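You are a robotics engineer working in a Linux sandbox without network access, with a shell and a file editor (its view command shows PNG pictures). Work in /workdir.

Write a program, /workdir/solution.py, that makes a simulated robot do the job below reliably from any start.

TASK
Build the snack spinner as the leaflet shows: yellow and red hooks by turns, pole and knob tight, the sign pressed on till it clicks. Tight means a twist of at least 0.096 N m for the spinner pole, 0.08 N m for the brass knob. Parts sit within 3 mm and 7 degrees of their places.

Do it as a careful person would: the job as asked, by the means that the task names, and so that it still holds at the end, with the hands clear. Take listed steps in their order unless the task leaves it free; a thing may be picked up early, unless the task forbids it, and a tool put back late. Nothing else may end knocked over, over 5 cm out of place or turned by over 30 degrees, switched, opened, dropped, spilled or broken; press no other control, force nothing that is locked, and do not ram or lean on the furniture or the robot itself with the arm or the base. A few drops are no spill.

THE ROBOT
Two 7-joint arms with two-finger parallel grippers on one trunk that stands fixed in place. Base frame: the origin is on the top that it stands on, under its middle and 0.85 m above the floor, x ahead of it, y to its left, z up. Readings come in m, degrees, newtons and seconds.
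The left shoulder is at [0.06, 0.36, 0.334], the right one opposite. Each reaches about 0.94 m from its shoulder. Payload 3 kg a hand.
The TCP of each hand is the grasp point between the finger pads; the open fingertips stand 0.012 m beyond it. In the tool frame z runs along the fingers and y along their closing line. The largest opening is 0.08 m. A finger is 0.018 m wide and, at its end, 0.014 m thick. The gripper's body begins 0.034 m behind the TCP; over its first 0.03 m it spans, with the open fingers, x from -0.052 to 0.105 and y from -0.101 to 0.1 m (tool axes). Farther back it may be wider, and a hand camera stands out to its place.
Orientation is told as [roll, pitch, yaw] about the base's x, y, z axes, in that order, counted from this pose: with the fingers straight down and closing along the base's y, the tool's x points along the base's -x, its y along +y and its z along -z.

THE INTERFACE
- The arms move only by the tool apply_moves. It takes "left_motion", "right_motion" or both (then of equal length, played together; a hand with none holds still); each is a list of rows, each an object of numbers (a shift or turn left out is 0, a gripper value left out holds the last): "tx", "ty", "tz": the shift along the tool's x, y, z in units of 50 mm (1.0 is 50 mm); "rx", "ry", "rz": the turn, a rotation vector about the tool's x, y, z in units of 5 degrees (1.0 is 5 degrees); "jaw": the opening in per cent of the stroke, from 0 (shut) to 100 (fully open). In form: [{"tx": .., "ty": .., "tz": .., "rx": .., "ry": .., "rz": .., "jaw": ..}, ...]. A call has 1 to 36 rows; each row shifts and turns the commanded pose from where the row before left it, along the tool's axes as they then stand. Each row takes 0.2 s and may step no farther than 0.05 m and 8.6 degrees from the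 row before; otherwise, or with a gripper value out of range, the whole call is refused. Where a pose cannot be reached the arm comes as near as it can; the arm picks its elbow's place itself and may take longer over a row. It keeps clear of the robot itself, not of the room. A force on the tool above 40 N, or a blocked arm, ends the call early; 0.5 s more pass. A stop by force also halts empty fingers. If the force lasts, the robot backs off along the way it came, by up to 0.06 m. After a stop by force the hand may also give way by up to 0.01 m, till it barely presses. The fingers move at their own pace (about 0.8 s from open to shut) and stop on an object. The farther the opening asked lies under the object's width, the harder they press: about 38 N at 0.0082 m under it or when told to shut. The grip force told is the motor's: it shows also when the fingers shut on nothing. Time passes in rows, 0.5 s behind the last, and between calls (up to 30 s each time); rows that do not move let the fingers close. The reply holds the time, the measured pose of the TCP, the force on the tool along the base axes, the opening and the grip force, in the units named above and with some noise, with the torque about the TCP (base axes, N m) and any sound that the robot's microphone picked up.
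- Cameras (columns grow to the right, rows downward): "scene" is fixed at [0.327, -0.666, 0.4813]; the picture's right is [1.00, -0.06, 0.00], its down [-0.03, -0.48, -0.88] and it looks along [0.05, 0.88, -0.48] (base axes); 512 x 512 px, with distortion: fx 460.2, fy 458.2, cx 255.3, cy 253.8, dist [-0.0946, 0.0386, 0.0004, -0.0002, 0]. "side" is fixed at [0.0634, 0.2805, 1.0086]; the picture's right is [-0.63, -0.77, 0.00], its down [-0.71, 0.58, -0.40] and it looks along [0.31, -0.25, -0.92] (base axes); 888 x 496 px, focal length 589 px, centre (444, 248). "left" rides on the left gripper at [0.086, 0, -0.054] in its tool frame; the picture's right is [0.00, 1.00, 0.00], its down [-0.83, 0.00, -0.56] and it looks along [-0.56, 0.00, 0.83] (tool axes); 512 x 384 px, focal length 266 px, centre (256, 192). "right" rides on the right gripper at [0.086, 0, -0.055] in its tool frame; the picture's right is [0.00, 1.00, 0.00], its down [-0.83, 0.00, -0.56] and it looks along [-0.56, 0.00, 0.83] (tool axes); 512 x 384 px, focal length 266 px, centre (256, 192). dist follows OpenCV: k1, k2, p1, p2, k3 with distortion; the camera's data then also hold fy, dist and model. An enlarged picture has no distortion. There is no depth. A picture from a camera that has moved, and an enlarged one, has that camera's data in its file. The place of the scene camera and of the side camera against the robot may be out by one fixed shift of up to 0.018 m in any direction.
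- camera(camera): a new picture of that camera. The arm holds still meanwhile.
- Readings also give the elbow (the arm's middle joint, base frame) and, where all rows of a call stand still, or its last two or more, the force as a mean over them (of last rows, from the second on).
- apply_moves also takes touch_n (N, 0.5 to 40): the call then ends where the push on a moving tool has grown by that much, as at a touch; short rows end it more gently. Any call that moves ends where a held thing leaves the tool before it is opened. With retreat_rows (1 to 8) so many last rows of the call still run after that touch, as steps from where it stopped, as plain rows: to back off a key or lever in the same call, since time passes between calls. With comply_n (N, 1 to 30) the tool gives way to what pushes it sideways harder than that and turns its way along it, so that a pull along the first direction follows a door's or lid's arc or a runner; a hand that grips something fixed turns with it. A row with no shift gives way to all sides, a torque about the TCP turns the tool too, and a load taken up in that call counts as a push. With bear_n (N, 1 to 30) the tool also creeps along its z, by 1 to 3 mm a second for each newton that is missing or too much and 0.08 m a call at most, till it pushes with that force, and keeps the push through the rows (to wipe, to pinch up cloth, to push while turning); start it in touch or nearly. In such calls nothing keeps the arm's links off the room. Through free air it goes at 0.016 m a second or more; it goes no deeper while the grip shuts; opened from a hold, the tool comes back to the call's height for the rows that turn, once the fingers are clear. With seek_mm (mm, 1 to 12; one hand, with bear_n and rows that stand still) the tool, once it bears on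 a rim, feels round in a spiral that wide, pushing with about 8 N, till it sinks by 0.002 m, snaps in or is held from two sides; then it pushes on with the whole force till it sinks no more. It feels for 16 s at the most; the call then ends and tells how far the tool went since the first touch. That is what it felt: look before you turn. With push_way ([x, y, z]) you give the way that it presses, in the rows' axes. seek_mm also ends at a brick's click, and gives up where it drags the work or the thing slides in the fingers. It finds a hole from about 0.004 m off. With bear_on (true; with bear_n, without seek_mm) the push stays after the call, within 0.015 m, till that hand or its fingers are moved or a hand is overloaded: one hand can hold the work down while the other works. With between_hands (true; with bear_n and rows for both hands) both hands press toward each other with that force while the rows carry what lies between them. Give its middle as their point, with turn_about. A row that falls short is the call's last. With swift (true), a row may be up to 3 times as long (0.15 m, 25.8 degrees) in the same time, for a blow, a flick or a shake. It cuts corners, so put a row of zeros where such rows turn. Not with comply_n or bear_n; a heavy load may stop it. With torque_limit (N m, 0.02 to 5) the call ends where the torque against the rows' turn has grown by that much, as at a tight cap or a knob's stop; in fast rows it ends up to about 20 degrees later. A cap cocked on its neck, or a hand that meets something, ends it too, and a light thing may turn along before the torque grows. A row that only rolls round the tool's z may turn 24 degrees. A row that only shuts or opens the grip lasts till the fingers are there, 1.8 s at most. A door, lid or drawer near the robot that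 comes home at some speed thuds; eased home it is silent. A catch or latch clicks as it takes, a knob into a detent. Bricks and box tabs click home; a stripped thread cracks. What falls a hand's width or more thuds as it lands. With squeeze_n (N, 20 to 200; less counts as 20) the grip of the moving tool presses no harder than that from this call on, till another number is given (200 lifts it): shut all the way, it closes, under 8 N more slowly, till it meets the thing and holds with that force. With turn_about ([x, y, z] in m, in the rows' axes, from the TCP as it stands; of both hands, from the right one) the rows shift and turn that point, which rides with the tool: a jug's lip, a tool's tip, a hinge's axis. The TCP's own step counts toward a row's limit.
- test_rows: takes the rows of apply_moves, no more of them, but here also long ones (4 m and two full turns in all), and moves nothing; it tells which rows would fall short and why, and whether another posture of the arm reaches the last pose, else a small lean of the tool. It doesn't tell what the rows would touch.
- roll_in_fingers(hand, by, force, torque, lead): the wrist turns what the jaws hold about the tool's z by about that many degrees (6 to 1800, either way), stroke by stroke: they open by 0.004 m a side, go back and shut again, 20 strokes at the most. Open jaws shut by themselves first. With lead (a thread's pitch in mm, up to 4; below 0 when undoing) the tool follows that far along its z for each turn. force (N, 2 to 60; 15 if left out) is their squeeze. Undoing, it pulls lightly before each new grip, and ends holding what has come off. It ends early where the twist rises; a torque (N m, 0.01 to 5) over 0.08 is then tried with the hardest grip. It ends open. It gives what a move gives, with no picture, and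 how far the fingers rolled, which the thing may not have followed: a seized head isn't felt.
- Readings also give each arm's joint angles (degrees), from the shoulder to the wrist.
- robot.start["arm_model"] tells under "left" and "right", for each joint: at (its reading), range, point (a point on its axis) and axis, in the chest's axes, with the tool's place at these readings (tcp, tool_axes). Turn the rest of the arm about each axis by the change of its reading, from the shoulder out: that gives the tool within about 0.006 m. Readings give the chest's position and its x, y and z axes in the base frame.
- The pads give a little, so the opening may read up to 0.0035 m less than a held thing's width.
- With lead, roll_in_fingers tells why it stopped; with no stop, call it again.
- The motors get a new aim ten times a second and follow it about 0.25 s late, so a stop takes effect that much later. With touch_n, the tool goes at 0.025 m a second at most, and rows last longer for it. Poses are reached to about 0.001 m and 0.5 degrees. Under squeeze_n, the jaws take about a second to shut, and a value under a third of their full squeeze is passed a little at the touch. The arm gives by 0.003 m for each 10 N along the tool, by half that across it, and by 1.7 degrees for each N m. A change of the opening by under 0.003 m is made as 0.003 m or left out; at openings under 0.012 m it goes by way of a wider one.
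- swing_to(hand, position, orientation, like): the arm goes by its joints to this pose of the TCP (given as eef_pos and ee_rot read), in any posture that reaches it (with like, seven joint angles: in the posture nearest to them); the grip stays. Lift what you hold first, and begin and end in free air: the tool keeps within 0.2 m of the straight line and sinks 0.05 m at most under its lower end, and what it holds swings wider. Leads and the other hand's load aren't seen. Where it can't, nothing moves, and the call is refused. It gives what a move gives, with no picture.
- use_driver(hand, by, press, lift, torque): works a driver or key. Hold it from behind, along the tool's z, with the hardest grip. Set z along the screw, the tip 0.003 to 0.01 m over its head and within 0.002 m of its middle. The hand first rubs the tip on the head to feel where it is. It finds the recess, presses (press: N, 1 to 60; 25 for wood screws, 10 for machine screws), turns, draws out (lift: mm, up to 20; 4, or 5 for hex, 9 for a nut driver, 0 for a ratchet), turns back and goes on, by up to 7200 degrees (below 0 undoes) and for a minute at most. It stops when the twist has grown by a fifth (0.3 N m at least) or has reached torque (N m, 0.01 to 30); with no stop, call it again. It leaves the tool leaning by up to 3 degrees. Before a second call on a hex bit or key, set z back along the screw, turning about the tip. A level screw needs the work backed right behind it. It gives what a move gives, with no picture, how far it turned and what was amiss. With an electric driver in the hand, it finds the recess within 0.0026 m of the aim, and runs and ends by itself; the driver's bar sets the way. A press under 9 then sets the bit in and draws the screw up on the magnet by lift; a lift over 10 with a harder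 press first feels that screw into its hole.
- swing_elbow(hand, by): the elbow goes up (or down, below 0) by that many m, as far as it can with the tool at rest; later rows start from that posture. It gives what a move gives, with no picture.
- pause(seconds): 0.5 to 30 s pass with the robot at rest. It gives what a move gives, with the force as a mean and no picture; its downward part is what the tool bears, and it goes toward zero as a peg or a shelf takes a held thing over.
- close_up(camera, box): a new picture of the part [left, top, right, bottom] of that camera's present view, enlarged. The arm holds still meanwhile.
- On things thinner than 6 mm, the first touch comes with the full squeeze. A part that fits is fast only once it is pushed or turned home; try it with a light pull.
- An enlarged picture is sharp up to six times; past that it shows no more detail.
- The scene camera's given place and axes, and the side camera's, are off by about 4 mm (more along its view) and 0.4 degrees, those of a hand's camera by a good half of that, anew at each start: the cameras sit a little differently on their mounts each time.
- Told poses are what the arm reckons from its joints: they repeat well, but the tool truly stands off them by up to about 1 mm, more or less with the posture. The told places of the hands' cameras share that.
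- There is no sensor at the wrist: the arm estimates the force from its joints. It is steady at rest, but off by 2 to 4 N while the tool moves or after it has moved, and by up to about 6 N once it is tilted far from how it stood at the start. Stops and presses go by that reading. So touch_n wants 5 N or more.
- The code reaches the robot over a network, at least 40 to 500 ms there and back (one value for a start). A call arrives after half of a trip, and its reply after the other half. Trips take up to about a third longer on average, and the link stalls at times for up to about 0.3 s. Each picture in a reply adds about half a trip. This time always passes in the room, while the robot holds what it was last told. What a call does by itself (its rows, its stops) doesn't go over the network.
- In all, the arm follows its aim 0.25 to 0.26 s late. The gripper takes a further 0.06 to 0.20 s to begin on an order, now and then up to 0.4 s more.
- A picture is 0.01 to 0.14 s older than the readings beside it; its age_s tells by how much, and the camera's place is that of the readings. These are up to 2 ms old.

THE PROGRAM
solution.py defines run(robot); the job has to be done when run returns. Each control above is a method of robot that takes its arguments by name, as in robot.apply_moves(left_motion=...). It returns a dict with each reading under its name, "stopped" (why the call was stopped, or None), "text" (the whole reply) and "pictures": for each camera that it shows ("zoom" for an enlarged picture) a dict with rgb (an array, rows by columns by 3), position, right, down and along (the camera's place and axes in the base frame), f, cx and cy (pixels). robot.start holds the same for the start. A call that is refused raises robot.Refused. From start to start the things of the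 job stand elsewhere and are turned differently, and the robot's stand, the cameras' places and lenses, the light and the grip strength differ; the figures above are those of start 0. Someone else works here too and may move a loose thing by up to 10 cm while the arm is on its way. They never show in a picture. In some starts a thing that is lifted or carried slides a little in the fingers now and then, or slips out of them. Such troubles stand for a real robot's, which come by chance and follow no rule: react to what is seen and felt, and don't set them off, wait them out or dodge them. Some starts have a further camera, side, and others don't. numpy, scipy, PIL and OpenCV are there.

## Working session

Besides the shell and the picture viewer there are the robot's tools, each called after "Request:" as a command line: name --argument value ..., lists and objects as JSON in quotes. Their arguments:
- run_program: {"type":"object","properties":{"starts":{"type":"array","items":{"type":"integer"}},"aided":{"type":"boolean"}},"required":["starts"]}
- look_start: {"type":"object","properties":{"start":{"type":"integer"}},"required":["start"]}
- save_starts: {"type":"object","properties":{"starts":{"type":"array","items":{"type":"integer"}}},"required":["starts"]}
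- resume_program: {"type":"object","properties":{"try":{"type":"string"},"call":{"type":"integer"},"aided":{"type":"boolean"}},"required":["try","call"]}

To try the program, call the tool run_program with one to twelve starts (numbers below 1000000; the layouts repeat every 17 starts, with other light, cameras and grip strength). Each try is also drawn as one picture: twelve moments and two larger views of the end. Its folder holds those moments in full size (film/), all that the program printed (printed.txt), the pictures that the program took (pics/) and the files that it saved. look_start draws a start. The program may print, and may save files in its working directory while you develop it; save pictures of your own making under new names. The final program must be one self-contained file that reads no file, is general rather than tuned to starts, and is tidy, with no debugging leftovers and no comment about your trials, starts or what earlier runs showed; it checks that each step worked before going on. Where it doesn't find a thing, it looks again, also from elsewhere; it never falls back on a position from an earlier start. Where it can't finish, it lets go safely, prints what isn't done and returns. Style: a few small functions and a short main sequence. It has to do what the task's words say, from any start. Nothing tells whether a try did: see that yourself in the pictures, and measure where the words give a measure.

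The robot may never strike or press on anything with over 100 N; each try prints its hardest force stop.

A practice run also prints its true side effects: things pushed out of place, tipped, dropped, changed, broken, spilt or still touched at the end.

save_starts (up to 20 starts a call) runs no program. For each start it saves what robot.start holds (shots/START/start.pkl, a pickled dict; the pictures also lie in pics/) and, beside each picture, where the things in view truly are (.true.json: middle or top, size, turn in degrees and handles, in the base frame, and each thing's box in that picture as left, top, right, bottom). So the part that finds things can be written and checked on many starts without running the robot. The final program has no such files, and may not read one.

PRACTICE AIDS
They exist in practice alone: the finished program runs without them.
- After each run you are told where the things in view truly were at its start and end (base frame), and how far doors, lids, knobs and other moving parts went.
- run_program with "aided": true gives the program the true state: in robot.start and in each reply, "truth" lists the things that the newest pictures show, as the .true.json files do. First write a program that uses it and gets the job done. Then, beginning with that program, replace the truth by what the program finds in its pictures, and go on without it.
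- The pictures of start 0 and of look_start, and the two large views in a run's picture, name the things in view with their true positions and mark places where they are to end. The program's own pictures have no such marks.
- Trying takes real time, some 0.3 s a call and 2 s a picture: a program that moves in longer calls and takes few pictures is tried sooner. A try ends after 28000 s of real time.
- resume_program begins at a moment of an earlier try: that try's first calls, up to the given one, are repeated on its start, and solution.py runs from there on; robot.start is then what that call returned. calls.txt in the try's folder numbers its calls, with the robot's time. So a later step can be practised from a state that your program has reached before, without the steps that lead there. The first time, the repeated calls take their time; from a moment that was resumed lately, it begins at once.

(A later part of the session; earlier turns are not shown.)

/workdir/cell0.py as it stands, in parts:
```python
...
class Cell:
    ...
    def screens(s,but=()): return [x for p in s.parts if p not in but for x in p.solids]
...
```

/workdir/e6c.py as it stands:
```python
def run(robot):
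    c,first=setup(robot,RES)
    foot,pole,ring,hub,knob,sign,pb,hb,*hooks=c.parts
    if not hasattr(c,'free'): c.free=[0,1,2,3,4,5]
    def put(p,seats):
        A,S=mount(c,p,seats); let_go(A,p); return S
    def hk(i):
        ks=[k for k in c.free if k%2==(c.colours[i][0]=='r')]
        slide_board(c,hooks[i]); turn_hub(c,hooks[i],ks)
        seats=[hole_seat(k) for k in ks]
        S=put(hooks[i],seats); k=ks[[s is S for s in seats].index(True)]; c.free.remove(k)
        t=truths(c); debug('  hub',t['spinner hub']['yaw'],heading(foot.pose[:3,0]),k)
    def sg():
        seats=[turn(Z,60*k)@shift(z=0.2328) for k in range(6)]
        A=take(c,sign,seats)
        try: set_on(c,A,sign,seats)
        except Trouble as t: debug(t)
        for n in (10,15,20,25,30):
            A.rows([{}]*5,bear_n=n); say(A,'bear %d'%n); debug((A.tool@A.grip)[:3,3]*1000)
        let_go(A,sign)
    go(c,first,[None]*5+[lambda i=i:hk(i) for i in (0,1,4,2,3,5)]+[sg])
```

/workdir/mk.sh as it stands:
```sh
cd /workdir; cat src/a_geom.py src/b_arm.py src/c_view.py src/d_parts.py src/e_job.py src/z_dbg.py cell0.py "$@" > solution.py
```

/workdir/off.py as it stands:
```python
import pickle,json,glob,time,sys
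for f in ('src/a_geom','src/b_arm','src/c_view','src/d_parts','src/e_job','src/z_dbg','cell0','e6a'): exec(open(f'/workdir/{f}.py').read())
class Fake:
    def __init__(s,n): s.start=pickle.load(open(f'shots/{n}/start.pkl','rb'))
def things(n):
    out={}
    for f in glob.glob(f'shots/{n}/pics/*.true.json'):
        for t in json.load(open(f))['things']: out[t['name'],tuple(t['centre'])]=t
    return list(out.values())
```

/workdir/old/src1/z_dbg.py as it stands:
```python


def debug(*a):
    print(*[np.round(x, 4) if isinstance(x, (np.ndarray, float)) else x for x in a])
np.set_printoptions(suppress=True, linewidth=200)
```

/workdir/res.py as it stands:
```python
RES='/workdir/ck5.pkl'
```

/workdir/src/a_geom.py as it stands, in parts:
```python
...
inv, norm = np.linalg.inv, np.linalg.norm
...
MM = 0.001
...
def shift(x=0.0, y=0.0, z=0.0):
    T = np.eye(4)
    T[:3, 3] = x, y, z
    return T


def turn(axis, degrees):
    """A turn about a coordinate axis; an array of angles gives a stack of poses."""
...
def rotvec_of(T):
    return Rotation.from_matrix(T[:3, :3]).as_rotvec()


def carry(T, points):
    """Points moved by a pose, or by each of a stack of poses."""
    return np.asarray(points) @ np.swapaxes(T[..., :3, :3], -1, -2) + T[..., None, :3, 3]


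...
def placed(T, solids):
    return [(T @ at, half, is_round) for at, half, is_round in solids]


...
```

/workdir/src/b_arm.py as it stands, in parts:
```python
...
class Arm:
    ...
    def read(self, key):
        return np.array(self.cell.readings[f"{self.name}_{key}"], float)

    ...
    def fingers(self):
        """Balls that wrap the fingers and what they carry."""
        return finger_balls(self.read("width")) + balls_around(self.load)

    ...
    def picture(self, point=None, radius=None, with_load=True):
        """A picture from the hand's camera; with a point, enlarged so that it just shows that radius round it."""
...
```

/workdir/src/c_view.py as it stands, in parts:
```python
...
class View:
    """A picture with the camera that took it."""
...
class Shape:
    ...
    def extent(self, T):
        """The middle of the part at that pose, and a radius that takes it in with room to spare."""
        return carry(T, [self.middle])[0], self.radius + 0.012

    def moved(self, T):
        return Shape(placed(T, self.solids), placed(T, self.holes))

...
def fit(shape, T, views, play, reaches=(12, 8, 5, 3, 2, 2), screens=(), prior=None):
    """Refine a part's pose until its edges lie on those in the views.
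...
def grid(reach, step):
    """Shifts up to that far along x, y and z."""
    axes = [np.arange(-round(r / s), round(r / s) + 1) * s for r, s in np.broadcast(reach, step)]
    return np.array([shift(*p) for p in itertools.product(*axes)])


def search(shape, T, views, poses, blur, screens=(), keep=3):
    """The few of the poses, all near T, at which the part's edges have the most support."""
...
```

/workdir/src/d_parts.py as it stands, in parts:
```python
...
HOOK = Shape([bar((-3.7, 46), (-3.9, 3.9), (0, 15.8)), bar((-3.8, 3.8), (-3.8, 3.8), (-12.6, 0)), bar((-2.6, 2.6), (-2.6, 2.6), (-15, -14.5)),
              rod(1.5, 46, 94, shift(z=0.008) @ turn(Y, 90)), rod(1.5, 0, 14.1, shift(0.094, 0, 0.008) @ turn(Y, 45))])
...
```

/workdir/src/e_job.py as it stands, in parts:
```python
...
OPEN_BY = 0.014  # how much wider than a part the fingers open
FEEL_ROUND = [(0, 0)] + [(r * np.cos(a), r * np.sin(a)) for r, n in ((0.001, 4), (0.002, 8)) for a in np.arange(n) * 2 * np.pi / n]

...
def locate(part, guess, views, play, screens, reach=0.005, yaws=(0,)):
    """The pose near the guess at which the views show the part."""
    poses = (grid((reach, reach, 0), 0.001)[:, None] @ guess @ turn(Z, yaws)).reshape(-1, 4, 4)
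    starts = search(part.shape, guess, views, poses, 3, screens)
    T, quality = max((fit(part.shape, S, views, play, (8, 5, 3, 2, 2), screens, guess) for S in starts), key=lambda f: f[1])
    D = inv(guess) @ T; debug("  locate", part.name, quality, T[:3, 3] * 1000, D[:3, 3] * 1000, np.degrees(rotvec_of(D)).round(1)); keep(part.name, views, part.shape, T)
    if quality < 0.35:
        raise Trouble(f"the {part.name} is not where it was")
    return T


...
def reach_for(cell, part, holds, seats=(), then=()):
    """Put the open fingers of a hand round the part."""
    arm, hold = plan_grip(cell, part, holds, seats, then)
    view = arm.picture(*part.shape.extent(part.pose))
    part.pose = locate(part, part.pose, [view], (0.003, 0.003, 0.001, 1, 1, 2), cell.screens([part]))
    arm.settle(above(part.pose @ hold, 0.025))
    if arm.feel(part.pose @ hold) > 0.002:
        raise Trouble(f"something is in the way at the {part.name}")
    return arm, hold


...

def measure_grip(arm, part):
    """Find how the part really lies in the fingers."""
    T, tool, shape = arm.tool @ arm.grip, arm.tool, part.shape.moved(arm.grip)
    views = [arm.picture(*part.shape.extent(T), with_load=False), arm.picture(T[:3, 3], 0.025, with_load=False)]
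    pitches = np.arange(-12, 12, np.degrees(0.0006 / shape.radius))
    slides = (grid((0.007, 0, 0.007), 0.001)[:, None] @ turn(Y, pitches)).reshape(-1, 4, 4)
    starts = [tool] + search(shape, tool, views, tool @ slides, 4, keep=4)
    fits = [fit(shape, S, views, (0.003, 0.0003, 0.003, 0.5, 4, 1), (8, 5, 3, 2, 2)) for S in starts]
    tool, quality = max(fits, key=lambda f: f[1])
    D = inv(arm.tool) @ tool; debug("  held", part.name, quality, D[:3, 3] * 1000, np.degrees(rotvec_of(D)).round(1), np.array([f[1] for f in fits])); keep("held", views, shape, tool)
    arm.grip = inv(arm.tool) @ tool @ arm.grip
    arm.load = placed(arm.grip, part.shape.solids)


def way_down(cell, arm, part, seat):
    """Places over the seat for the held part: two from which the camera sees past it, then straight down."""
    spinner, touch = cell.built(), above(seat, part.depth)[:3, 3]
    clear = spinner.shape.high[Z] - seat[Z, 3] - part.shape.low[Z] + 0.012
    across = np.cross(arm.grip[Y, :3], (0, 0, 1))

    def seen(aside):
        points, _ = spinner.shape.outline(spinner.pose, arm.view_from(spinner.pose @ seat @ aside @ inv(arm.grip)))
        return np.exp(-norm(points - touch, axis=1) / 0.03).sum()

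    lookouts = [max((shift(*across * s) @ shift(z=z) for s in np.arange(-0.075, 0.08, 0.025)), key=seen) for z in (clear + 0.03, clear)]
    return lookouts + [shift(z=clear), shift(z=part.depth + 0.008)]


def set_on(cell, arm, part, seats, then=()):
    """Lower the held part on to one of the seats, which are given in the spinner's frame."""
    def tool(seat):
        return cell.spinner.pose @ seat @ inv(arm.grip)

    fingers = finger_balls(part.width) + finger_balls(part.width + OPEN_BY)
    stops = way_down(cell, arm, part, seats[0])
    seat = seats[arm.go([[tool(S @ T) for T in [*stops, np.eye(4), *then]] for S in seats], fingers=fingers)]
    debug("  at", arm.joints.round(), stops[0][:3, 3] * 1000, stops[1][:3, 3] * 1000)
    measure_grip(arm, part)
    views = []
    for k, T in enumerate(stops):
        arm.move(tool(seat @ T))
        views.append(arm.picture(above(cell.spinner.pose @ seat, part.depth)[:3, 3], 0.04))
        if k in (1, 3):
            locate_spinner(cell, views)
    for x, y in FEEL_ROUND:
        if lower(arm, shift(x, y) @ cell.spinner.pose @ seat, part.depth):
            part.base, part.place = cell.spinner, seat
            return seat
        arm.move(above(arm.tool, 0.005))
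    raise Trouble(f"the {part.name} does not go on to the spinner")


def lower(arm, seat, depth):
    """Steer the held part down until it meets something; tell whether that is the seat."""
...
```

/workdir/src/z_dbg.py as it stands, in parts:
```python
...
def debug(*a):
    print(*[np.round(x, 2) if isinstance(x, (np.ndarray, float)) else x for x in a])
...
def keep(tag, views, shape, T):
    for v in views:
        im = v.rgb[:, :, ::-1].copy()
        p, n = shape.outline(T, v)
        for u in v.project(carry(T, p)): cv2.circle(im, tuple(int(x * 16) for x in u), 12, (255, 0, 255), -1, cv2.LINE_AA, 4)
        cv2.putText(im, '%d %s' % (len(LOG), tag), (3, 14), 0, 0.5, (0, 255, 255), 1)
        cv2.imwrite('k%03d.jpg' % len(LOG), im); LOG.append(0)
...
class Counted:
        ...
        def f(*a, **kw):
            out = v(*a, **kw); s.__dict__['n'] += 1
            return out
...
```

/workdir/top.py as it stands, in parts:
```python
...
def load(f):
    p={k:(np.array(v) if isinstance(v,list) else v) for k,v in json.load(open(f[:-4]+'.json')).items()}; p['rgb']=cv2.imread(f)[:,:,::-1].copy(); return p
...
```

View /tmp/m.png

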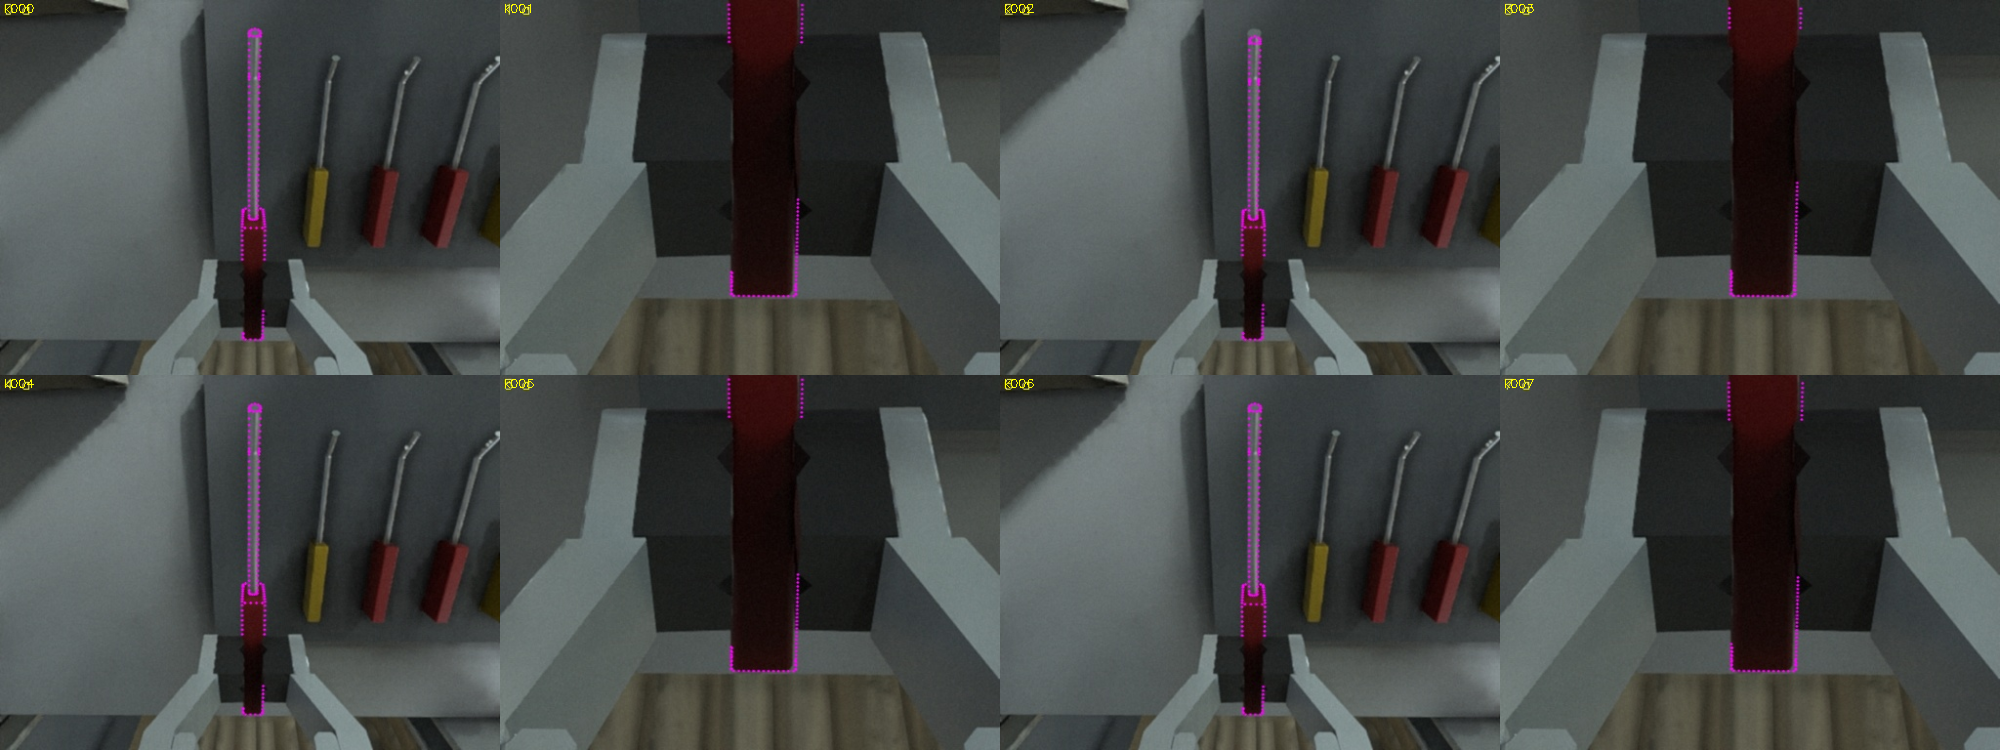

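```bash
cd /workdir && python3 - <<'EOF'
p='src/e_job.py'; s=open(p).read()
a=s.index('def measure_grip'); b=s.index('def way_down')
s=s[:a]+'''def measure_grip(arm, part):
    """Find how the part really lies in the fingers."""
    T, shape = arm.tool @ arm.grip, part.shape.moved(arm.grip)
    views = [arm.picture(*part.shape.extent(T), with_load=False), arm.picture(T[:3, 3], 0.025, with_load=False)]
    pitches = np.arange(-12, 12, np.degrees(0.0006 / shape.radius))
    slides = (grid((0.007, 0, 0.009), 0.001)[:, None] @ turn(Y, pitches)).reshape(-1, 4, 4)
    tool, quality = best_fit(shape, arm.tool, views, arm.tool @ slides, (0.001, 0.0003, 0.003, 0.5, 2, 1))
    D = inv(arm.tool) @ tool; debug("  held", part.name, quality, D[:3, 3] * 1000, np.degrees(rotvec_of(D)).round(1)); keep("held", views, shape, tool)
    arm.grip = inv(arm.tool) @ tool @ arm.grip
    arm.load = placed(arm.grip, part.shape.solids)


'''+s[b:]
s=s.replace('''    starts = search(part.shape, guess, views, poses, 3, screens)
    T, quality = max((fit(part.shape, S, views, play, (8, 5, 3, 2, 2), screens, guess) for S in starts), key=lambda f: f[1])
''','''    T, quality = best_fit(part.shape, guess, views, poses, play, screens)
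''')
s=s.replace('''FEEL_ROUND = [(0, 0)] + [(r * np.cos(a), r * np.sin(a)) for r, n in ((0.001, 4), (0.002, 8)) for a in np.arange(n) * 2 * np.pi / n]''','''FEEL_ROUND = sorted(grid((0.004, 0.0013, 0), 0.0013)[:, :2, 3], key=lambda p: norm(p * [1, 2.1]))  # along and across the camera's view''')
s=s.replace('''    for x, y in FEEL_ROUND:
        if lower(arm, shift(x, y) @ cell.spinner.pose @ seat, part.depth):''','''    across = arm.tool[:3, Y] * [1, 1, 0]
    for a, b in FEEL_ROUND:
        if lower(arm, shift(*a * np.cross(across, (0, 0, 1)) + b * across) @ cell.spinner.pose @ seat, part.depth):''')
s=s.replace('''(0.003, 0.003, 0.001, 1, 1, 2), cell.screens([part]))''','''(0.003, 0.003, 0.0005, 1, 1, 4), cell.screens([part]), 0.008, np.arange(-8, 8.1, 1))''')
open(p,'w').write(s)
p='src/c_view.py'; s=open(p).read()
s+='''

def best_fit(shape, guess, views, poses, play, screens=()):
    """The pose that fits best, starting from the guess and from the likeliest of the poses; and its quality."""
    def merit(found):
        away = inv(guess) @ found[0]
        return found[1] - 0.03 * np.log1p((np.r_[away[:3, 3], np.degrees(rotvec_of(away))] / play) ** 2).sum()

    starts = [guess] + search(shape, guess, views, poses, 4, screens, 5)
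    return max((fit(shape, T, views, play, (8, 5, 3, 2, 2), screens) for T in starts), key=merit)
'''
open(p,'w').write(s)
EOF
cat > t.py <<'EOF'
exec(open('off.py').read())
import os
V=pickle.load(open('runs/039_start3/views.pkl','rb')); os.chdir('/tmp')
vs=[View(p,eye,scr) for tag,p,eye,scr,T,tool in V]
H=HOOK
for CROWD in (25,10):
 rng=np.random.default_rng(1)
 for k in range(0,len(V),5):
  out=['%-24s'%V[k][0]]
  for trial in range(4):
    T=V[k+1][4]; tool=V[k+1][5]; G=inv(tool)@T; 
    G=shift(y=-(G@[0.017,0,0,1])[1])@G
    if trial: G=shift(rng.uniform(-1,1)*MM,0,rng.uniform(-6,0)*MM)@turn(Y,rng.uniform(-2,2))@G
    shape=H.moved(G); t0=time.time()
    views=[vs[k+i] for i in (1,2)]
    pitches = np.arange(-12, 12, np.degrees(0.0006 / shape.radius))
    slides = (grid((0.007, 0, 0.009), 0.001)[:, None] @ turn(Y, pitches)).reshape(-1, 4, 4)
    S,q=best_fit(shape,tool,views,tool@slides,(0.001, 0.0003, 0.003, 0.5, 2, 1))
    D=inv(T)@S@G; out+=['|',round(q,2),(carry(D,[(0,0,-0.015)])[0]*1000+[0,0,15]).round(1),np.degrees(rotvec_of(D))[1].round(1)]
  print(*out)
EOF
python3 t.py
```

```text
board 4 180 left 0 17    | 0.61 [ 0.2 -0.1 -0.4] -0.6 | 0.59 [ 0.1 -0.1 -0.4] -0.5 | 0.6 [ 0.4 -0.2 -0.3] -0.7 | 0.6 [ 0.1 -0.1 -0.4] -0.6
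board 5 180 left 15 22   | 0.52 [-1.   0.4 -3.4] 3.3 | 0.61 [-2.3  0.4 -4.9] 2.4 | 0.62 [-2.4  0.4 -5. ] 2.4 | 0.62 [-0.4  0.4 -4.3] -0.2
board 5 0 left -15 17    | 0.62 [-0.4  0.6  0.4] 0.7 | 0.59 [-1.2  0.5  0.5] 0.7 | 0.6 [-0.   0.6 -0.2] 2.4 | 0.61 [-0.7  0.6  0.5] 0.7
board 2 0 right 0 17     | 0.69 [ 0.8 -0.3  0.7] 0.2 | 0.72 [ 2.  -0.3 -0.3] -0.6 | 0.72 [ 1.6 -0.3  0.1] -0.4 | 0.62 [-0.7 -0.3  2.4] 1.7
board 2 180 right 0 20   | 0.63 [ 1.  -0.1  0. ] -1.6 | 0.63 [ 1.2 -0.   0.1] -1.7 | 0.63 [ 1.1 -0.1  0. ] -1.6 | 0.63 [ 1.1 -0.1  0.1] -1.6
board 1 0 right 15 20    | 0.7 [ 0.7  0.4 -0.6] -0.1 | 0.66 [-0.2  0.4  1.3] 1.0 | 0.71 [0.3 0.4 0.1] 1.3 | 0.63 [-0.7  0.3  2.4] 0.7
board 4 180 left 0 17    | 0.62 [ 0.2 -0.4 -0.4] -0.7 | 0.62 [ 0.2 -0.4 -0.4] -0.6 | 0.56 [ 2.1 -0.5  0.4] -1.5 | 0.63 [ 0.2 -0.4 -0.4] -0.7
board 5 180 left 15 22   | 0.5 [-1.   0.3 -3.2] 3.8 | 0.58 [-2.4  0.4 -4.9] 2.7 | 0.6 [-2.5  0.4 -5. ] 2.6 | 0.64 [-0.3  0.2 -4.3] -0.3
board 5 0 left -15 17    | 0.59 [-0.4  0.5  0.5] 0.2 | 0.57 [-0.5  0.6  0.2] 0.0 | 0.56 [-0.7  0.6 -0.1] 3.2 | 0.57 [-1.5  0.5  0.7] 0.3
board 2 0 right 0 17     | 0.64 [ 0.5 -0.3  1.1] -0.1 | 0.69 [ 2.4 -0.3 -0.8] -0.5 | 0.69 [ 2.2 -0.3 -0.6] -0.5 | 0.57 [-1.1 -0.4  3. ] 1.2
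board 2 180 right 0 20   | 0.66 [ 1.  -0.2 -0. ] -1.6 | 0.65 [ 1.2 -0.2  0.1] -1.7 | 0.66 [ 1.  -0.2  0. ] -1.6 | 0.66 [ 1.  -0.2  0. ] -1.6
board 1 0 right 15 20    | 0.65 [0.4 0.4 0.1] -0.3 | 0.64 [-0.3  0.4  1.6] 0.9 | 0.7 [0.2 0.4 0.3] 1.2 | 0.61 [-0.8  0.4  2.7] 0.9
```

```bash
cd /workdir && sh mk.sh e6a.py res.py e6c.py
```

```text
(no output)
```

Request:
resume_program --try "027_start3" --call 424 --aided true

```text
start 3: the program ran to its end; ended at 1077 s after 397 calls; force stops 0; side effects: none; picture: runs/040_start3/film.png
truly, at the start (base frame, m): spinner foot middle [0.274, 0.104, 0.018], turned -131.0 degrees; bearing ring middle [0.259, -0.153, 0.014], turned 135.0 degrees; spinner hub middle [0.356, -0.095, 0.021], turned -87.0 degrees; yellow hook middle [0.245, 0.354, 0.023], turned -90.0 degrees; yellow hook middle [0.285, 0.354, 0.023], turned -90.0 degrees; red hook middle [0.325, 0.354, 0.023], turned -90.0 degrees; red hook middle [0.365, 0.354, 0.023], turned -90.0 degrees; yellow hook middle [0.405, 0.354, 0.023], turned -90.0 degrees; red hook middle [0.445, 0.354, 0.023], turned -90.0 degrees; spinner pole middle [0.389, -0.163, 0.106], turned -87.0 degrees; brass knob middle [0.325, -0.174, 0.023], turned 39.0 degrees; snack sign middle [0.447, -0.116, 0.042], turned -87.0 degrees; spinner leaflet middle [0.62, 0.066, 0.133], turned -88.0 degrees; right curtain middle [0.176, 0.723, 0.359], slid to 0.6446 (shut 0.0, open 0.806); hook board middle [0.345, 0.35, 0.011], turned -90.0 degrees; bean packet middle [0.18, 0.59, 0.06], turned -90.0 degrees
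truly, at the end (base frame, m): spinner foot middle [0.274, 0.104, 0.018], turned -132.0 degrees; bearing ring middle [0.274, 0.104, 0.176], turned -28.0 degrees; spinner hub middle [0.274, 0.104, 0.191], turned 38.0 degrees; yellow hook middle [0.329, 0.147, 0.202], turned 38.0 degrees; yellow hook middle [0.209, 0.13, 0.202], turned 158.0 degrees; red hook middle [0.339, 0.078, 0.202], turned -22.0 degrees; red hook middle [0.264, 0.174, 0.202], turned 98.0 degrees; yellow hook middle [0.283, 0.035, 0.202], turned -82.0 degrees; red hook middle [0.218, 0.061, 0.202], turned -142.0 degrees; spinner pole middle [0.274, 0.104, 0.118], turned 63.0 degrees; brass knob middle [0.274, 0.104, 0.224], turned -24.0 degrees; snack sign middle [0.274, 0.104, 0.266], turned 37.0 degrees; pole board middle [0.36, -0.123, 0.011], turned -86.0 degrees; hook board middle [0.368, 0.355, 0.011], turned -93.0 degrees; spinner leaflet middle [0.62, 0.066, 0.133], turned -88.0 degrees
truly, parts that move: right curtain slides from 0 (shut) to 806 (open) mm: 644.6 at the start, 644.6 to 644.6 on the way, 644.6 at the end; ring pull turns from 0 (shut) to 85 (open) degrees: -0 at the start, -0 to -0 on the way, -0 at the end
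-42.   9. 122.  -4.  81. -39.] [  0. -60.   0. 125.   0.  85. -45.]
  rows [  7. -60.  -2. 125.  -5.  85. -41.] [ 0.35  0.1  -0.04] None
grip hook left 2.24 tilt 14.89 [ 29.  11. -30. 152. -28.  21. -65.]
  locate hook 0.74 [470.59 405.33  21.08] [-0.92 -4.07  0.04] [ 0.  -0.3  4.4]
  shut t=958 [471.7 387.5  37.3] F [-0.6  1.7 -0.5] w 6.8 g 29.1 | None | 
  at [ 71. -30.   1. 150. -15.  68. -57.] [50.   0.  99.6] [50.   0.  69.6]
  held hook 0.75 [-4.13  0.08  4.5 ] [-0.1  5.   0.4]
  locate spinner 0.4 [273.52 104.75   0.7 ] [-0.06  0.01  0.28] [ 0.   0.  -6.4]
  locate spinner 0.39 [273.51 104.82   0.69] [ 0.03  0.06 -0.01] [ 0.  0. -0.]
    -0.0,-0.4,-23.3(0) 0.3,0.3,-21.7(0) -0.4,0.5,-19.9(1) -0.4,0.5,-19.0(1) 0.2,-0.0,-17.1(1) 0.1,-0.4,-15.5(0) 0.1,-0.0,-13.9(1) -0.1,-0.2,-12.6(1) 0.0,-0.3,-10.9(2) 0.1,-0.1,-8.1(0) 0.1,-0.0,-4.8(1) 0.1,0.2,-2.1(2) 0.0,0.2,-0.4(1) -0.2,-0.5,1.1(0) -0.1,-0.1,2.8(1) -0.0,0.1,2.8(4) 0.0,0.5,3.0(9)
  down t=1002 [246.   83.7 221.4] F [-2.6 -0.7  3.4] w 6.8 g 29.0 | None | 
  hub 38.0 38.01 3
== checkpoint 11 call 762 t 1004.8
grip snack sign right 0.7 tilt 0.0 [ 17.   9.  14. 146.  -5.  25. -57.]
  locate snack sign 0.62 [ 449.23 -116.86    9.96] [ 0.97  2.19 -0.04] [-0.7 -0.7  1.2]
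  shut t=1022 [ 449.4 -116.1   64.8] F [1.4 1.1 0.2] w 6.1 g 28.9 | None | 
  at [  53.  -15.   15.  133.    4.   61. -153.] [-50.    0.   53.8] [-50.    0.   23.8]
  held snack sign 0.41 [-0.14  0.02  0.43] [ 0.1  0.2 -0.3]
  locate spinner 0.47 [274.91 104.62   0.5 ] [ 0.98 -1.01 -0.2 ] [ 0.   0.  -0.2]
  locate spinner 0.45 [274.77 104.65   0.21] [-0.1   0.11 -0.28] [0. 0. 0.]
    0.1,0.1,-20.9(0) 0.3,0.0,-19.4(-0) -0.0,0.0,-17.9(0) 0.1,-0.1,-16.4(0) 0.1,-0.3,-15.1(0) 0.5,0.7,-13.4(1) 0.4,-0.1,-11.9(1) -0.3,0.2,-10.3(1) -0.2,-0.1,-8.6(1) -0.1,0.0,-7.3(0) 0.1,0.1,-4.3(0) -0.4,-0.3,-2.1(0) -0.4,-0.4,-1.9(3) -0.5,-0.5,-1.8(8)
  down t=1066 [274.2 104.3 289.4] F [1.4 0.6 1.2] w 6.1 g 29.3 | None | 
  bear 10 t=1067 [273.8 103.8 288.2] F [-0.8 -3.3  8.8] w 6.1 g 28.8 | None | heard: snap
[273.95 104.01 233.77]
  bear 15 t=1069 [274.  103.7 288.2] F [-3.2 -4.1 16.5] w 6.1 g 28.7 | None | 
[274.15 103.91 233.77]
  bear 20 t=1070 [274.  103.8 288.2] F [-3.5 -5.  18.5] w 6.1 g 28.7 | None | 
[274.23 104.07 233.77]
  bear 25 t=1072 [273.9 103.9 288.1] F [-2.9 -7.2 24.6] w 6.1 g 29.3 | None | 
[274.2  104.23 233.67]
  bear 30 t=1074 [274.  104.  288.1] F [-3.5 -9.4 28.8] w 6.1 g 28.6 | None | 
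[274.4  104.52 233.68]
== checkpoint 12 call 809 t 1077.3
```

```bash
cd /workdir && grep -v "^ *refused\|^slide\|rows \[" runs/040_start3/printed.txt | cut -c1-200 | head -75
```

```text
== checkpoint 5 call 424 t 537.8
grip hook left 1.6 tilt 0.0 [ 22.   7. -24. 158.  10.  16.  79.]
  locate hook 0.78 [444.66 404.39  21.04] [ 0.61 -0.34  0.04] [ 0.  -0.1 -0.2]
  guided t=560 [474.7 387.8  36.2] F [-3.2  1.6  2.2] w 12.5 g 1.1 | None | 
hub [4.54 4.53 4.82 4.73 4.75 4.74 4.76 4.82 4.9  4.7  4.52 4.47] [0, 2, 4] 0
grip hook right 4.54 tilt 15.0 [ 68.  53.   7.  80.  -2.  34. -17.]
  locate hook 0.55 [272.11 409.28  20.97] [-4.28 -2.89 -0.03] [ 0.   0.1 -3.8]
  shut t=586 [271.4 391.7  38. ] F [0.8 0.1 0.4] w 6.8 g 29.2 | None | 
  at [ 48.  -9.  15. 134.  18.  46. -57.] [-50.    0.   99.6] [-75.    0.   69.6]
  held hook 0.57 [-5.01  0.08  1.66] [ 0.   1.3 -0.2]
  locate spinner 0.64 [275.05 103.89   0.13] [ 0.55  0.52 -0.91] [-0.  -0.  -0.3]
  locate spinner 0.65 [275.18 104.01  -0.17] [-0.07  0.16 -0.31] [-0.  -0.  -0.1]
    0.1,0.1,-23.6(0) 0.1,-0.1,-21.7(1) 0.2,0.0,-20.4(2) -0.2,0.1,-19.1(2) -0.1,-0.1,-17.1(0) 0.0,-0.0,-15.9(1) -0.2,-0.2,-14.5(0) -0.3,-0.2,-13.6(1) -0.3,0.2,-11.2(-0) -0.3,-0.0,-10.4(-0) -0.3,0.1,-6.
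  down t=620 [288.2  63.5 218.9] F [ 0.7 -0.4  3.1] w 6.8 g 29.0 | None | 
  hub -71.0 -71.32 0
== checkpoint 6 call 489 t 622.2
hub [3.83 3.89 4.05 4.08 4.2  4.31 4.71 4.89 4.54 4.17 3.93 3.82] [2, 4] 0
grip hook left 4.28 tilt 15.0 [  1.  13.  18. 155. 132. -25. -25.]
  locate hook 0.76 [311.99 413.1   20.99] [-8.1  -3.01 -0.01] [ 0.   0.1 -3.6]
  shut t=645 [311.  395.6  37.5] F [-1.5  3.5  0.4] w 6.8 g 28.8 | None | 
  at [  25.  -41.   19.  157.   30.   66. -105.] [-50.    0.   99.6] [-75.    0.   69.6]
  held hook 0.58 [ 0.52  0.03 -0.51] [-0.1  0.7  0.2]
  locate spinner 0.55 [274.36 105.65  -0.32] [-1.81 -0.25 -0.15] [-0.   0.   0.6]
  locate spinner 0.55 [274.36 105.78  -0.07] [-0.12  0.05  0.25] [ 0.  0. -0.]
    0.3,-0.2,-22.6(0) 0.1,-0.3,-21.0(-1) 0.3,-0.3,-19.9(-0) -0.3,-0.2,-18.3(0) -0.3,0.5,-16.7(-0) 0.6,0.3,-15.0(-1) -0.5,0.1,-13.4(-1) -0.0,-0.2,-12.3(-1) -0.3,0.1,-10.8(-1) -0.4,0.0,-7.6(-1) -0.3,0.0
  down t=683 [297.5 132.6 217.5] F [0.7 1.8 3. ] w 6.8 g 29.2 | None | 
  hub -70.0 -70.7 2
== checkpoint 7 call 538 t 685.6
hub [2.09 2.14 2.18 2.37 2.74 3.7  4.23 4.06 3.71 2.54 2.24 2.06] [4] 1
grip hook right 0.92 tilt 14.76 [ 47.  12.  17. 111.   0.  72.  15.]
  locate hook 0.59 [285.63 117.48 201.96] [-1.94 -1.35 -0.04] [0.  0.  0.2]
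  guided t=708 [281.3 140.4 217.3] F [ 2.1 -0.1 -0.7] w 11.8 g 0.1 | None | 
grip hook left 2.61 tilt 15.0 [ 23.   5. -26. 158. -38.  21. -57.]
  locate hook 0.79 [430.75 407.32  21.04] [-2.32 -4.25  0.04] [-0.  -0.3 -3.5]
  shut t=731 [429.5 389.1  37.7] F [-0.5  0.9  0.5] w 6.8 g 29.3 | None | 
  at [ 51. -44.  12. 161.  -8.  60. -97.] [ 0.   0.  99.6] [ 0.   0.  69.6]
  held hook 0.7 [-0.48 -0.16  0.57] [ 0.   0.2 -0.1]
  locate spinner 0.48 [274.74 105.31   0.03] [ 0.6  -0.11  0.09] [-0.   0.  -4.8]
  locate spinner 0.44 [274.74 105.4    0.3 ] [-0.06  0.06  0.28] [-0.  0.  0.]
    0.3,-0.8,-22.3(0) 0.1,-0.0,-20.8(-0) 0.1,0.1,-19.5(-0) 0.2,0.2,-17.8(-0) -0.4,0.4,-16.0(1) -0.6,-0.6,-15.1(1) 0.8,0.2,-12.8(-0) 0.6,0.2,-11.7(-0) 0.4,0.2,-10.2(0) 0.5,0.3,-7.3(0) 0.6,0.0,-4.3(0) 0
  down t=768 [237.6  94.7 217.4] F [-1.8  3.5  4.7] w 6.8 g 29.8 | None | 
  hub -46.0 -45.5 4
== checkpoint 8 call 599 t 770.7
hub [2.73 2.8  2.93 3.28 3.81 5.18 5.86 5.12 3.16 2.87 2.68 2.7 ] [1, 3, 5] 0
grip hook left 2.93 tilt 15.0 [ 51.  -7. -61. 169. -62.  24. -41.]
  locate hook 0.79 [350.56 412.13  21.09] [-7.13 -4.44  0.09] [-0.  -0.5 -3.2]
  shut t=788 [349.2 394.7  37.3] F [-0.3  2.2  2. ] w 6.8 g 29.2 | None | 
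  at [ 47. -21.  17. 140.  -4.  71. -41.] [50.   0.  99.6] [50.   0.  69.6]
  held hook 0.64 [-0.93  0.26 -0.17] [-0.4 -0.1  0.9]
  locate spinner 0.51 [274.89 105.61   0.04] [-0.05  0.25 -0.26] [ 0.  -0.1 -0.3]
  locate spinner 0.52 [275.04 105.52   0.04] [ 0.17  0.05 -0.  ] [ 0.1 -0.1  0.1]
    -0.6,-0.1,-22.6(0) -0.4,0.4,-21.0(-0) 0.5,-0.1,-19.8(-0) -0.5,0.2,-17.9(0) 0.6,-0.3,-16.7(-0) -0.6,0.0,-15.2(-0) -0.1,-0.2,-13.5(0) 0.1,-0.1,-12.4(1) -0.3,-0.2,-10.8(2) 0.6,-0.4,-7.3(2) 0.4,-0.3,-
  down t=829 [263.8  70.5 217.4] F [-0.8  1.3  2.6] w 6.8 g 29.0 | None | 
  hub -46.0 -45.75 5
== checkpoint 9 call 644 t 831.2
hub [2.64 2.61 2.66 2.96 3.76 4.9  5.02 4.74 3.22 2.64 2.5  2.54] [1, 3] 0
grip hook left 2.66 tilt 30.0 [ 47.   3. -44. 161. -58.  33. -33.]
  locate hook 0.73 [390.19 409.41  20.97] [-4.41 -4.81 -0.03] [-0.1  0.3 -3.1]
  shut t=847 [388.6 390.   38.6] F [-2.3  1.8 -0.5] w 6.8 g 29.2 | None | 
  at [  4. -17.  23. 136.  24.  85.  31.] [50.   0.  99.6] [50.   0.  69.6]
  held hook 0.65 [-0.15 -0.02 -0.15] [0.1 2.1 0.2]
  locate spinner 0.5 [273.59 104.54   0.04] [-0.31 -1.72  0.01] [0.  0.  0.1]
  locate spinner 0.47 [273.58 104.79   0.43] [-0.18  0.17  0.39] [0.  0.1 0.1]
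    -0.2,-0.1,-22.9(0) -0.2,-0.3,-22.1(1) -0.2,-0.2,-20.3(0) -0.3,0.4,-19.0(0) 0.5,0.3,-17.2(1) -0.2,-0.0,-16.1(1) -0.3,-0.1,-14.0(0) -0.2,-0.1,-13.0(-0) -0.3,-0.0,-11.6(-0) -0.7,-0.1,-9.5(0) -0.5,-0.
  down t=891 [309.8 113.5 223. ] F [-0.2  2.7  4.3] w 6.8 g 29.3 | None | 
  hub -45.0 -45.54 1
== checkpoint 10 call 687 t 893.8
hub [1.98 2.   2.07 2.42 2.96 4.15 4.17 4.   2.74 2.37 2.08 2.03] [3] 3
grip hook right 0.95 tilt 14.64 [ 60.   7.  -1. 117.  11.  66.  39.]
  locate hook 0.59 [295.8  109.36 202.55] [ 4.94 -0.65 -0.03] [ 0.  -0.1  0.1]
  guided t=918 [283.  143.7 218.5] F [ 1.5 -1.1 -2.4] w 12.2 g 0.0 | None | 
grip hook right 0.71 tilt 14.57 [ 35.  15.  34. 109. -10.  73.  -1.]
  locate hook 0.68 [279.48 120.85 202.53] [-5.84 -1.58  0.04] [-0.   0.2  0.5]
  guided t=934 [265.1 140.7 218.6] F [ 2.3  1.4 -1.5] w 11.8 g 0.1 | None | 
grip hook left 2.24 tilt 14.89 [ 29.  11. -30. 152. -28.  21. -65.]
```

View /workdir/runs/040_start3/film.png

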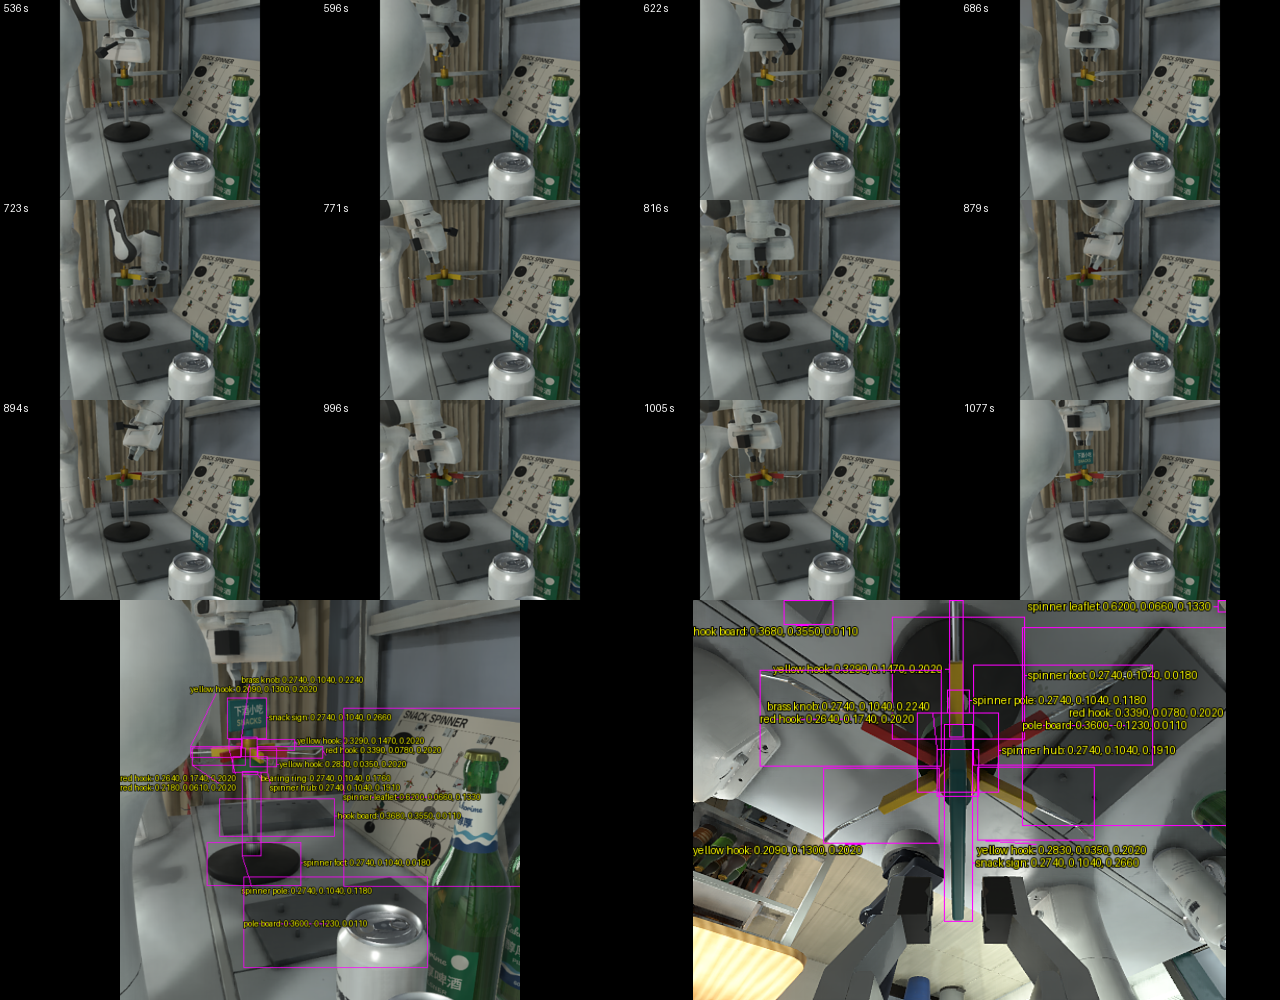

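```bash
cd /workdir && grep -n "stroke" runs/027_start3/printed.txt | cut -c1-170; grep -l roll_in_fingers runs/*/solution.py; grep -h -i "rolled\|twist" runs/0[01]*/printed.txt | cut -c1-400 | head -12
```

```text
13:  stroke 0 0.0 [274.4 103.3 191.7] [(-57.0, 0.122), (-131.0, 0.018)] 0
14:  stroke 1 0.0 [273.5 103.6 191. ] [(-177.0, 0.121), (-131.0, 0.018)] 0
15:  stroke 2 0.03 [274.5 103.5 191. ] [(63.0, 0.121), (-131.0, 0.018)] 0
16:  stroke 3 -0.01 [274.  103.7 190.8] [(-57.0, 0.12), (-131.0, 0.018)] 0
17:  stroke 4 -0.01 [273.9 103.6 190. ] [(-177.0, 0.12), (-131.0, 0.018)] 0
18:  stroke 5 -0.01 [273.9 103.6 190.6] [(63.0, 0.119), (-131.0, 0.018)] 0
19:  stroke 6 -0.02 [274.  103.7 191.1] [(-57.0, 0.119), (-131.0, 0.018)] 0
20:  stroke 7 -0.04 [273.7 102.6 191.1] [(-177.0, 0.119), (-131.0, 0.018)] 0
21:  stroke 8 0.13 [274.5 103.  190.9] [(69.0, 0.118), (-131.0, 0.018)] 0
22:  stroke 9 0.14 [274.  104.  191.4] [(63.0, 0.118), (-132.0, 0.018)] 0
56:  stroke 0 0.05 [273.3 104.6 225.8] [(-144.0, 0.23), (-132.0, 0.018)] 0
57:  stroke 1 0.01 [274.4 104.3 225.3] [(96.0, 0.229), (-132.0, 0.018)] 0
58:  stroke 2 -0.05 [274.6 104.1 225. ] [(-25.0, 0.229), (-132.0, 0.018)] 0
59:  stroke 3 0.04 [274.7 104.1 225.1] [(-145.0, 0.229), (-132.0, 0.018)] 0
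60:  stroke 4 0.0 [273.6 104.5 225.5] [(95.0, 0.228), (-132.0, 0.018)] 0
61:  stroke 5 -0.06 [273.1 104.6 225.5] [(-26.0, 0.228), (-132.0, 0.018)] 0
62:  stroke 6 0.04 [273.2 104.7 225.3] [(-147.0, 0.228), (-132.0, 0.018)] 0
63:  stroke 7 0.01 [275.  104.4 225.3] [(95.0, 0.227), (-132.0, 0.018)] 0
64:  stroke 8 0.02 [273.7 104.5 225.8] [(-27.0, 0.227), (-132.0, 0.018)] 0
65:  stroke 9 0.01 [274.7 104.3 225.2] [(-147.0, 0.227), (-132.0, 0.018)] 0
66:  stroke 10 0.13 [273.2 104.3 225.7] [(93.0, 0.226), (-132.0, 0.018)] 0
67:  stroke 11 0.0 [275.  104.3 224.7] [(-30.0, 0.226), (-132.0, 0.018)] 0
68:  stroke 12 -0.02 [272.9 104.3 225.9] [(-151.0, 0.226), (-132.0, 0.018)] 0
69:  stroke 13 -0.03 [275.  104.5 225.5] [(88.0, 0.225), (-132.0, 0.018)] 0
70:  stroke 14 -0.02 [274.5 104.2 225.1] [(-32.0, 0.225), (-132.0, 0.018)] 0
71:  stroke 15 0.01 [274.7 103.9 226. ] [(-153.0, 0.225), (-132.0, 0.018)] 0
72:  stroke 16 -0.05 [274.7 104.3 226. ] [(86.0, 0.224), (-132.0, 0.018)] 0
73:  stroke 17 0.08 [273.  105.1 225.3] [(-24.0, 0.224), (-132.0, 0.018)] 0
74:  stroke 18 0.15 [272.  103.4 225.7] [(-24.0, 0.224), (-132.0, 0.018)] 0
75:  stroke 19 0.17 [273.5 104.4 226.3] [(-24.0, 0.224), (-132.0, 0.018)] 0
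runs/010_start3/solution.py
runs/011_start3/solution.py
runs/017_start3/solution.py
roll t=54 [273.8 104.  202.8] F [ 0.  -0.2 -0.1] M [0.32 0.11 0.07] w 0.0 g 17.6 | the grip shut on nothing | fingers rolled: 0.0 strokes: 0 stopped: the grip shut on nothing
roll t=56 [273.8 104.  202.8] F [ 0.  -0.1 -0.1] M [0.32 0.11 0.07] w 0.0 g 17.3 | the jaws are shut, and hold nothing | fingers rolled: 0.0 strokes: 0 stopped: the jaws are shut, and hold nothing
roll t=59 [273.8 104.  202.8] F [ 0.  -0.1 -0.1] M [0.32 0.11 0.08] w 0.0 g 17.5 | the jaws are shut, and hold nothing | fingers rolled: 0.0 strokes: 0 stopped: the jaws are shut, and hold nothing
roll t=100 [274.9 105.8 190.1] F [-0.4  0.7 -1. ] M [ 0.21  0.02 -0.03] w 0.0179 g 0.1 | None | fingers rolled: 532.0 strokes: 9
roll t=127 [274.5 107.  195.5] F [ 0.6  0.9 -1.4] M [0.01 0.07 0.12] w 0.0574 g 0.2 | the twist at the wrist rose to the torque asked for | fingers rolled: 2.0 strokes: 2 stopped: the twist at the wrist rose to the torque asked for
-0.1 0.13 0.08 0.01 twist 0.12 0.07 -88.0
0.04 0.24 0.21 0.13 twist 0.11 0.08 -88.0
0.02 0.05 0.01 -0.1 twist 0.15 0.11 -88.0
-0.03 0.23 0.19 0.03 twist 0.2 0.16 -88.0
-0.01 0.18 0.14 0.04 twist 0.14 0.1 -88.0
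0.12 0.29 0.3 0.1 twist 0.19 0.2 -88.0
```

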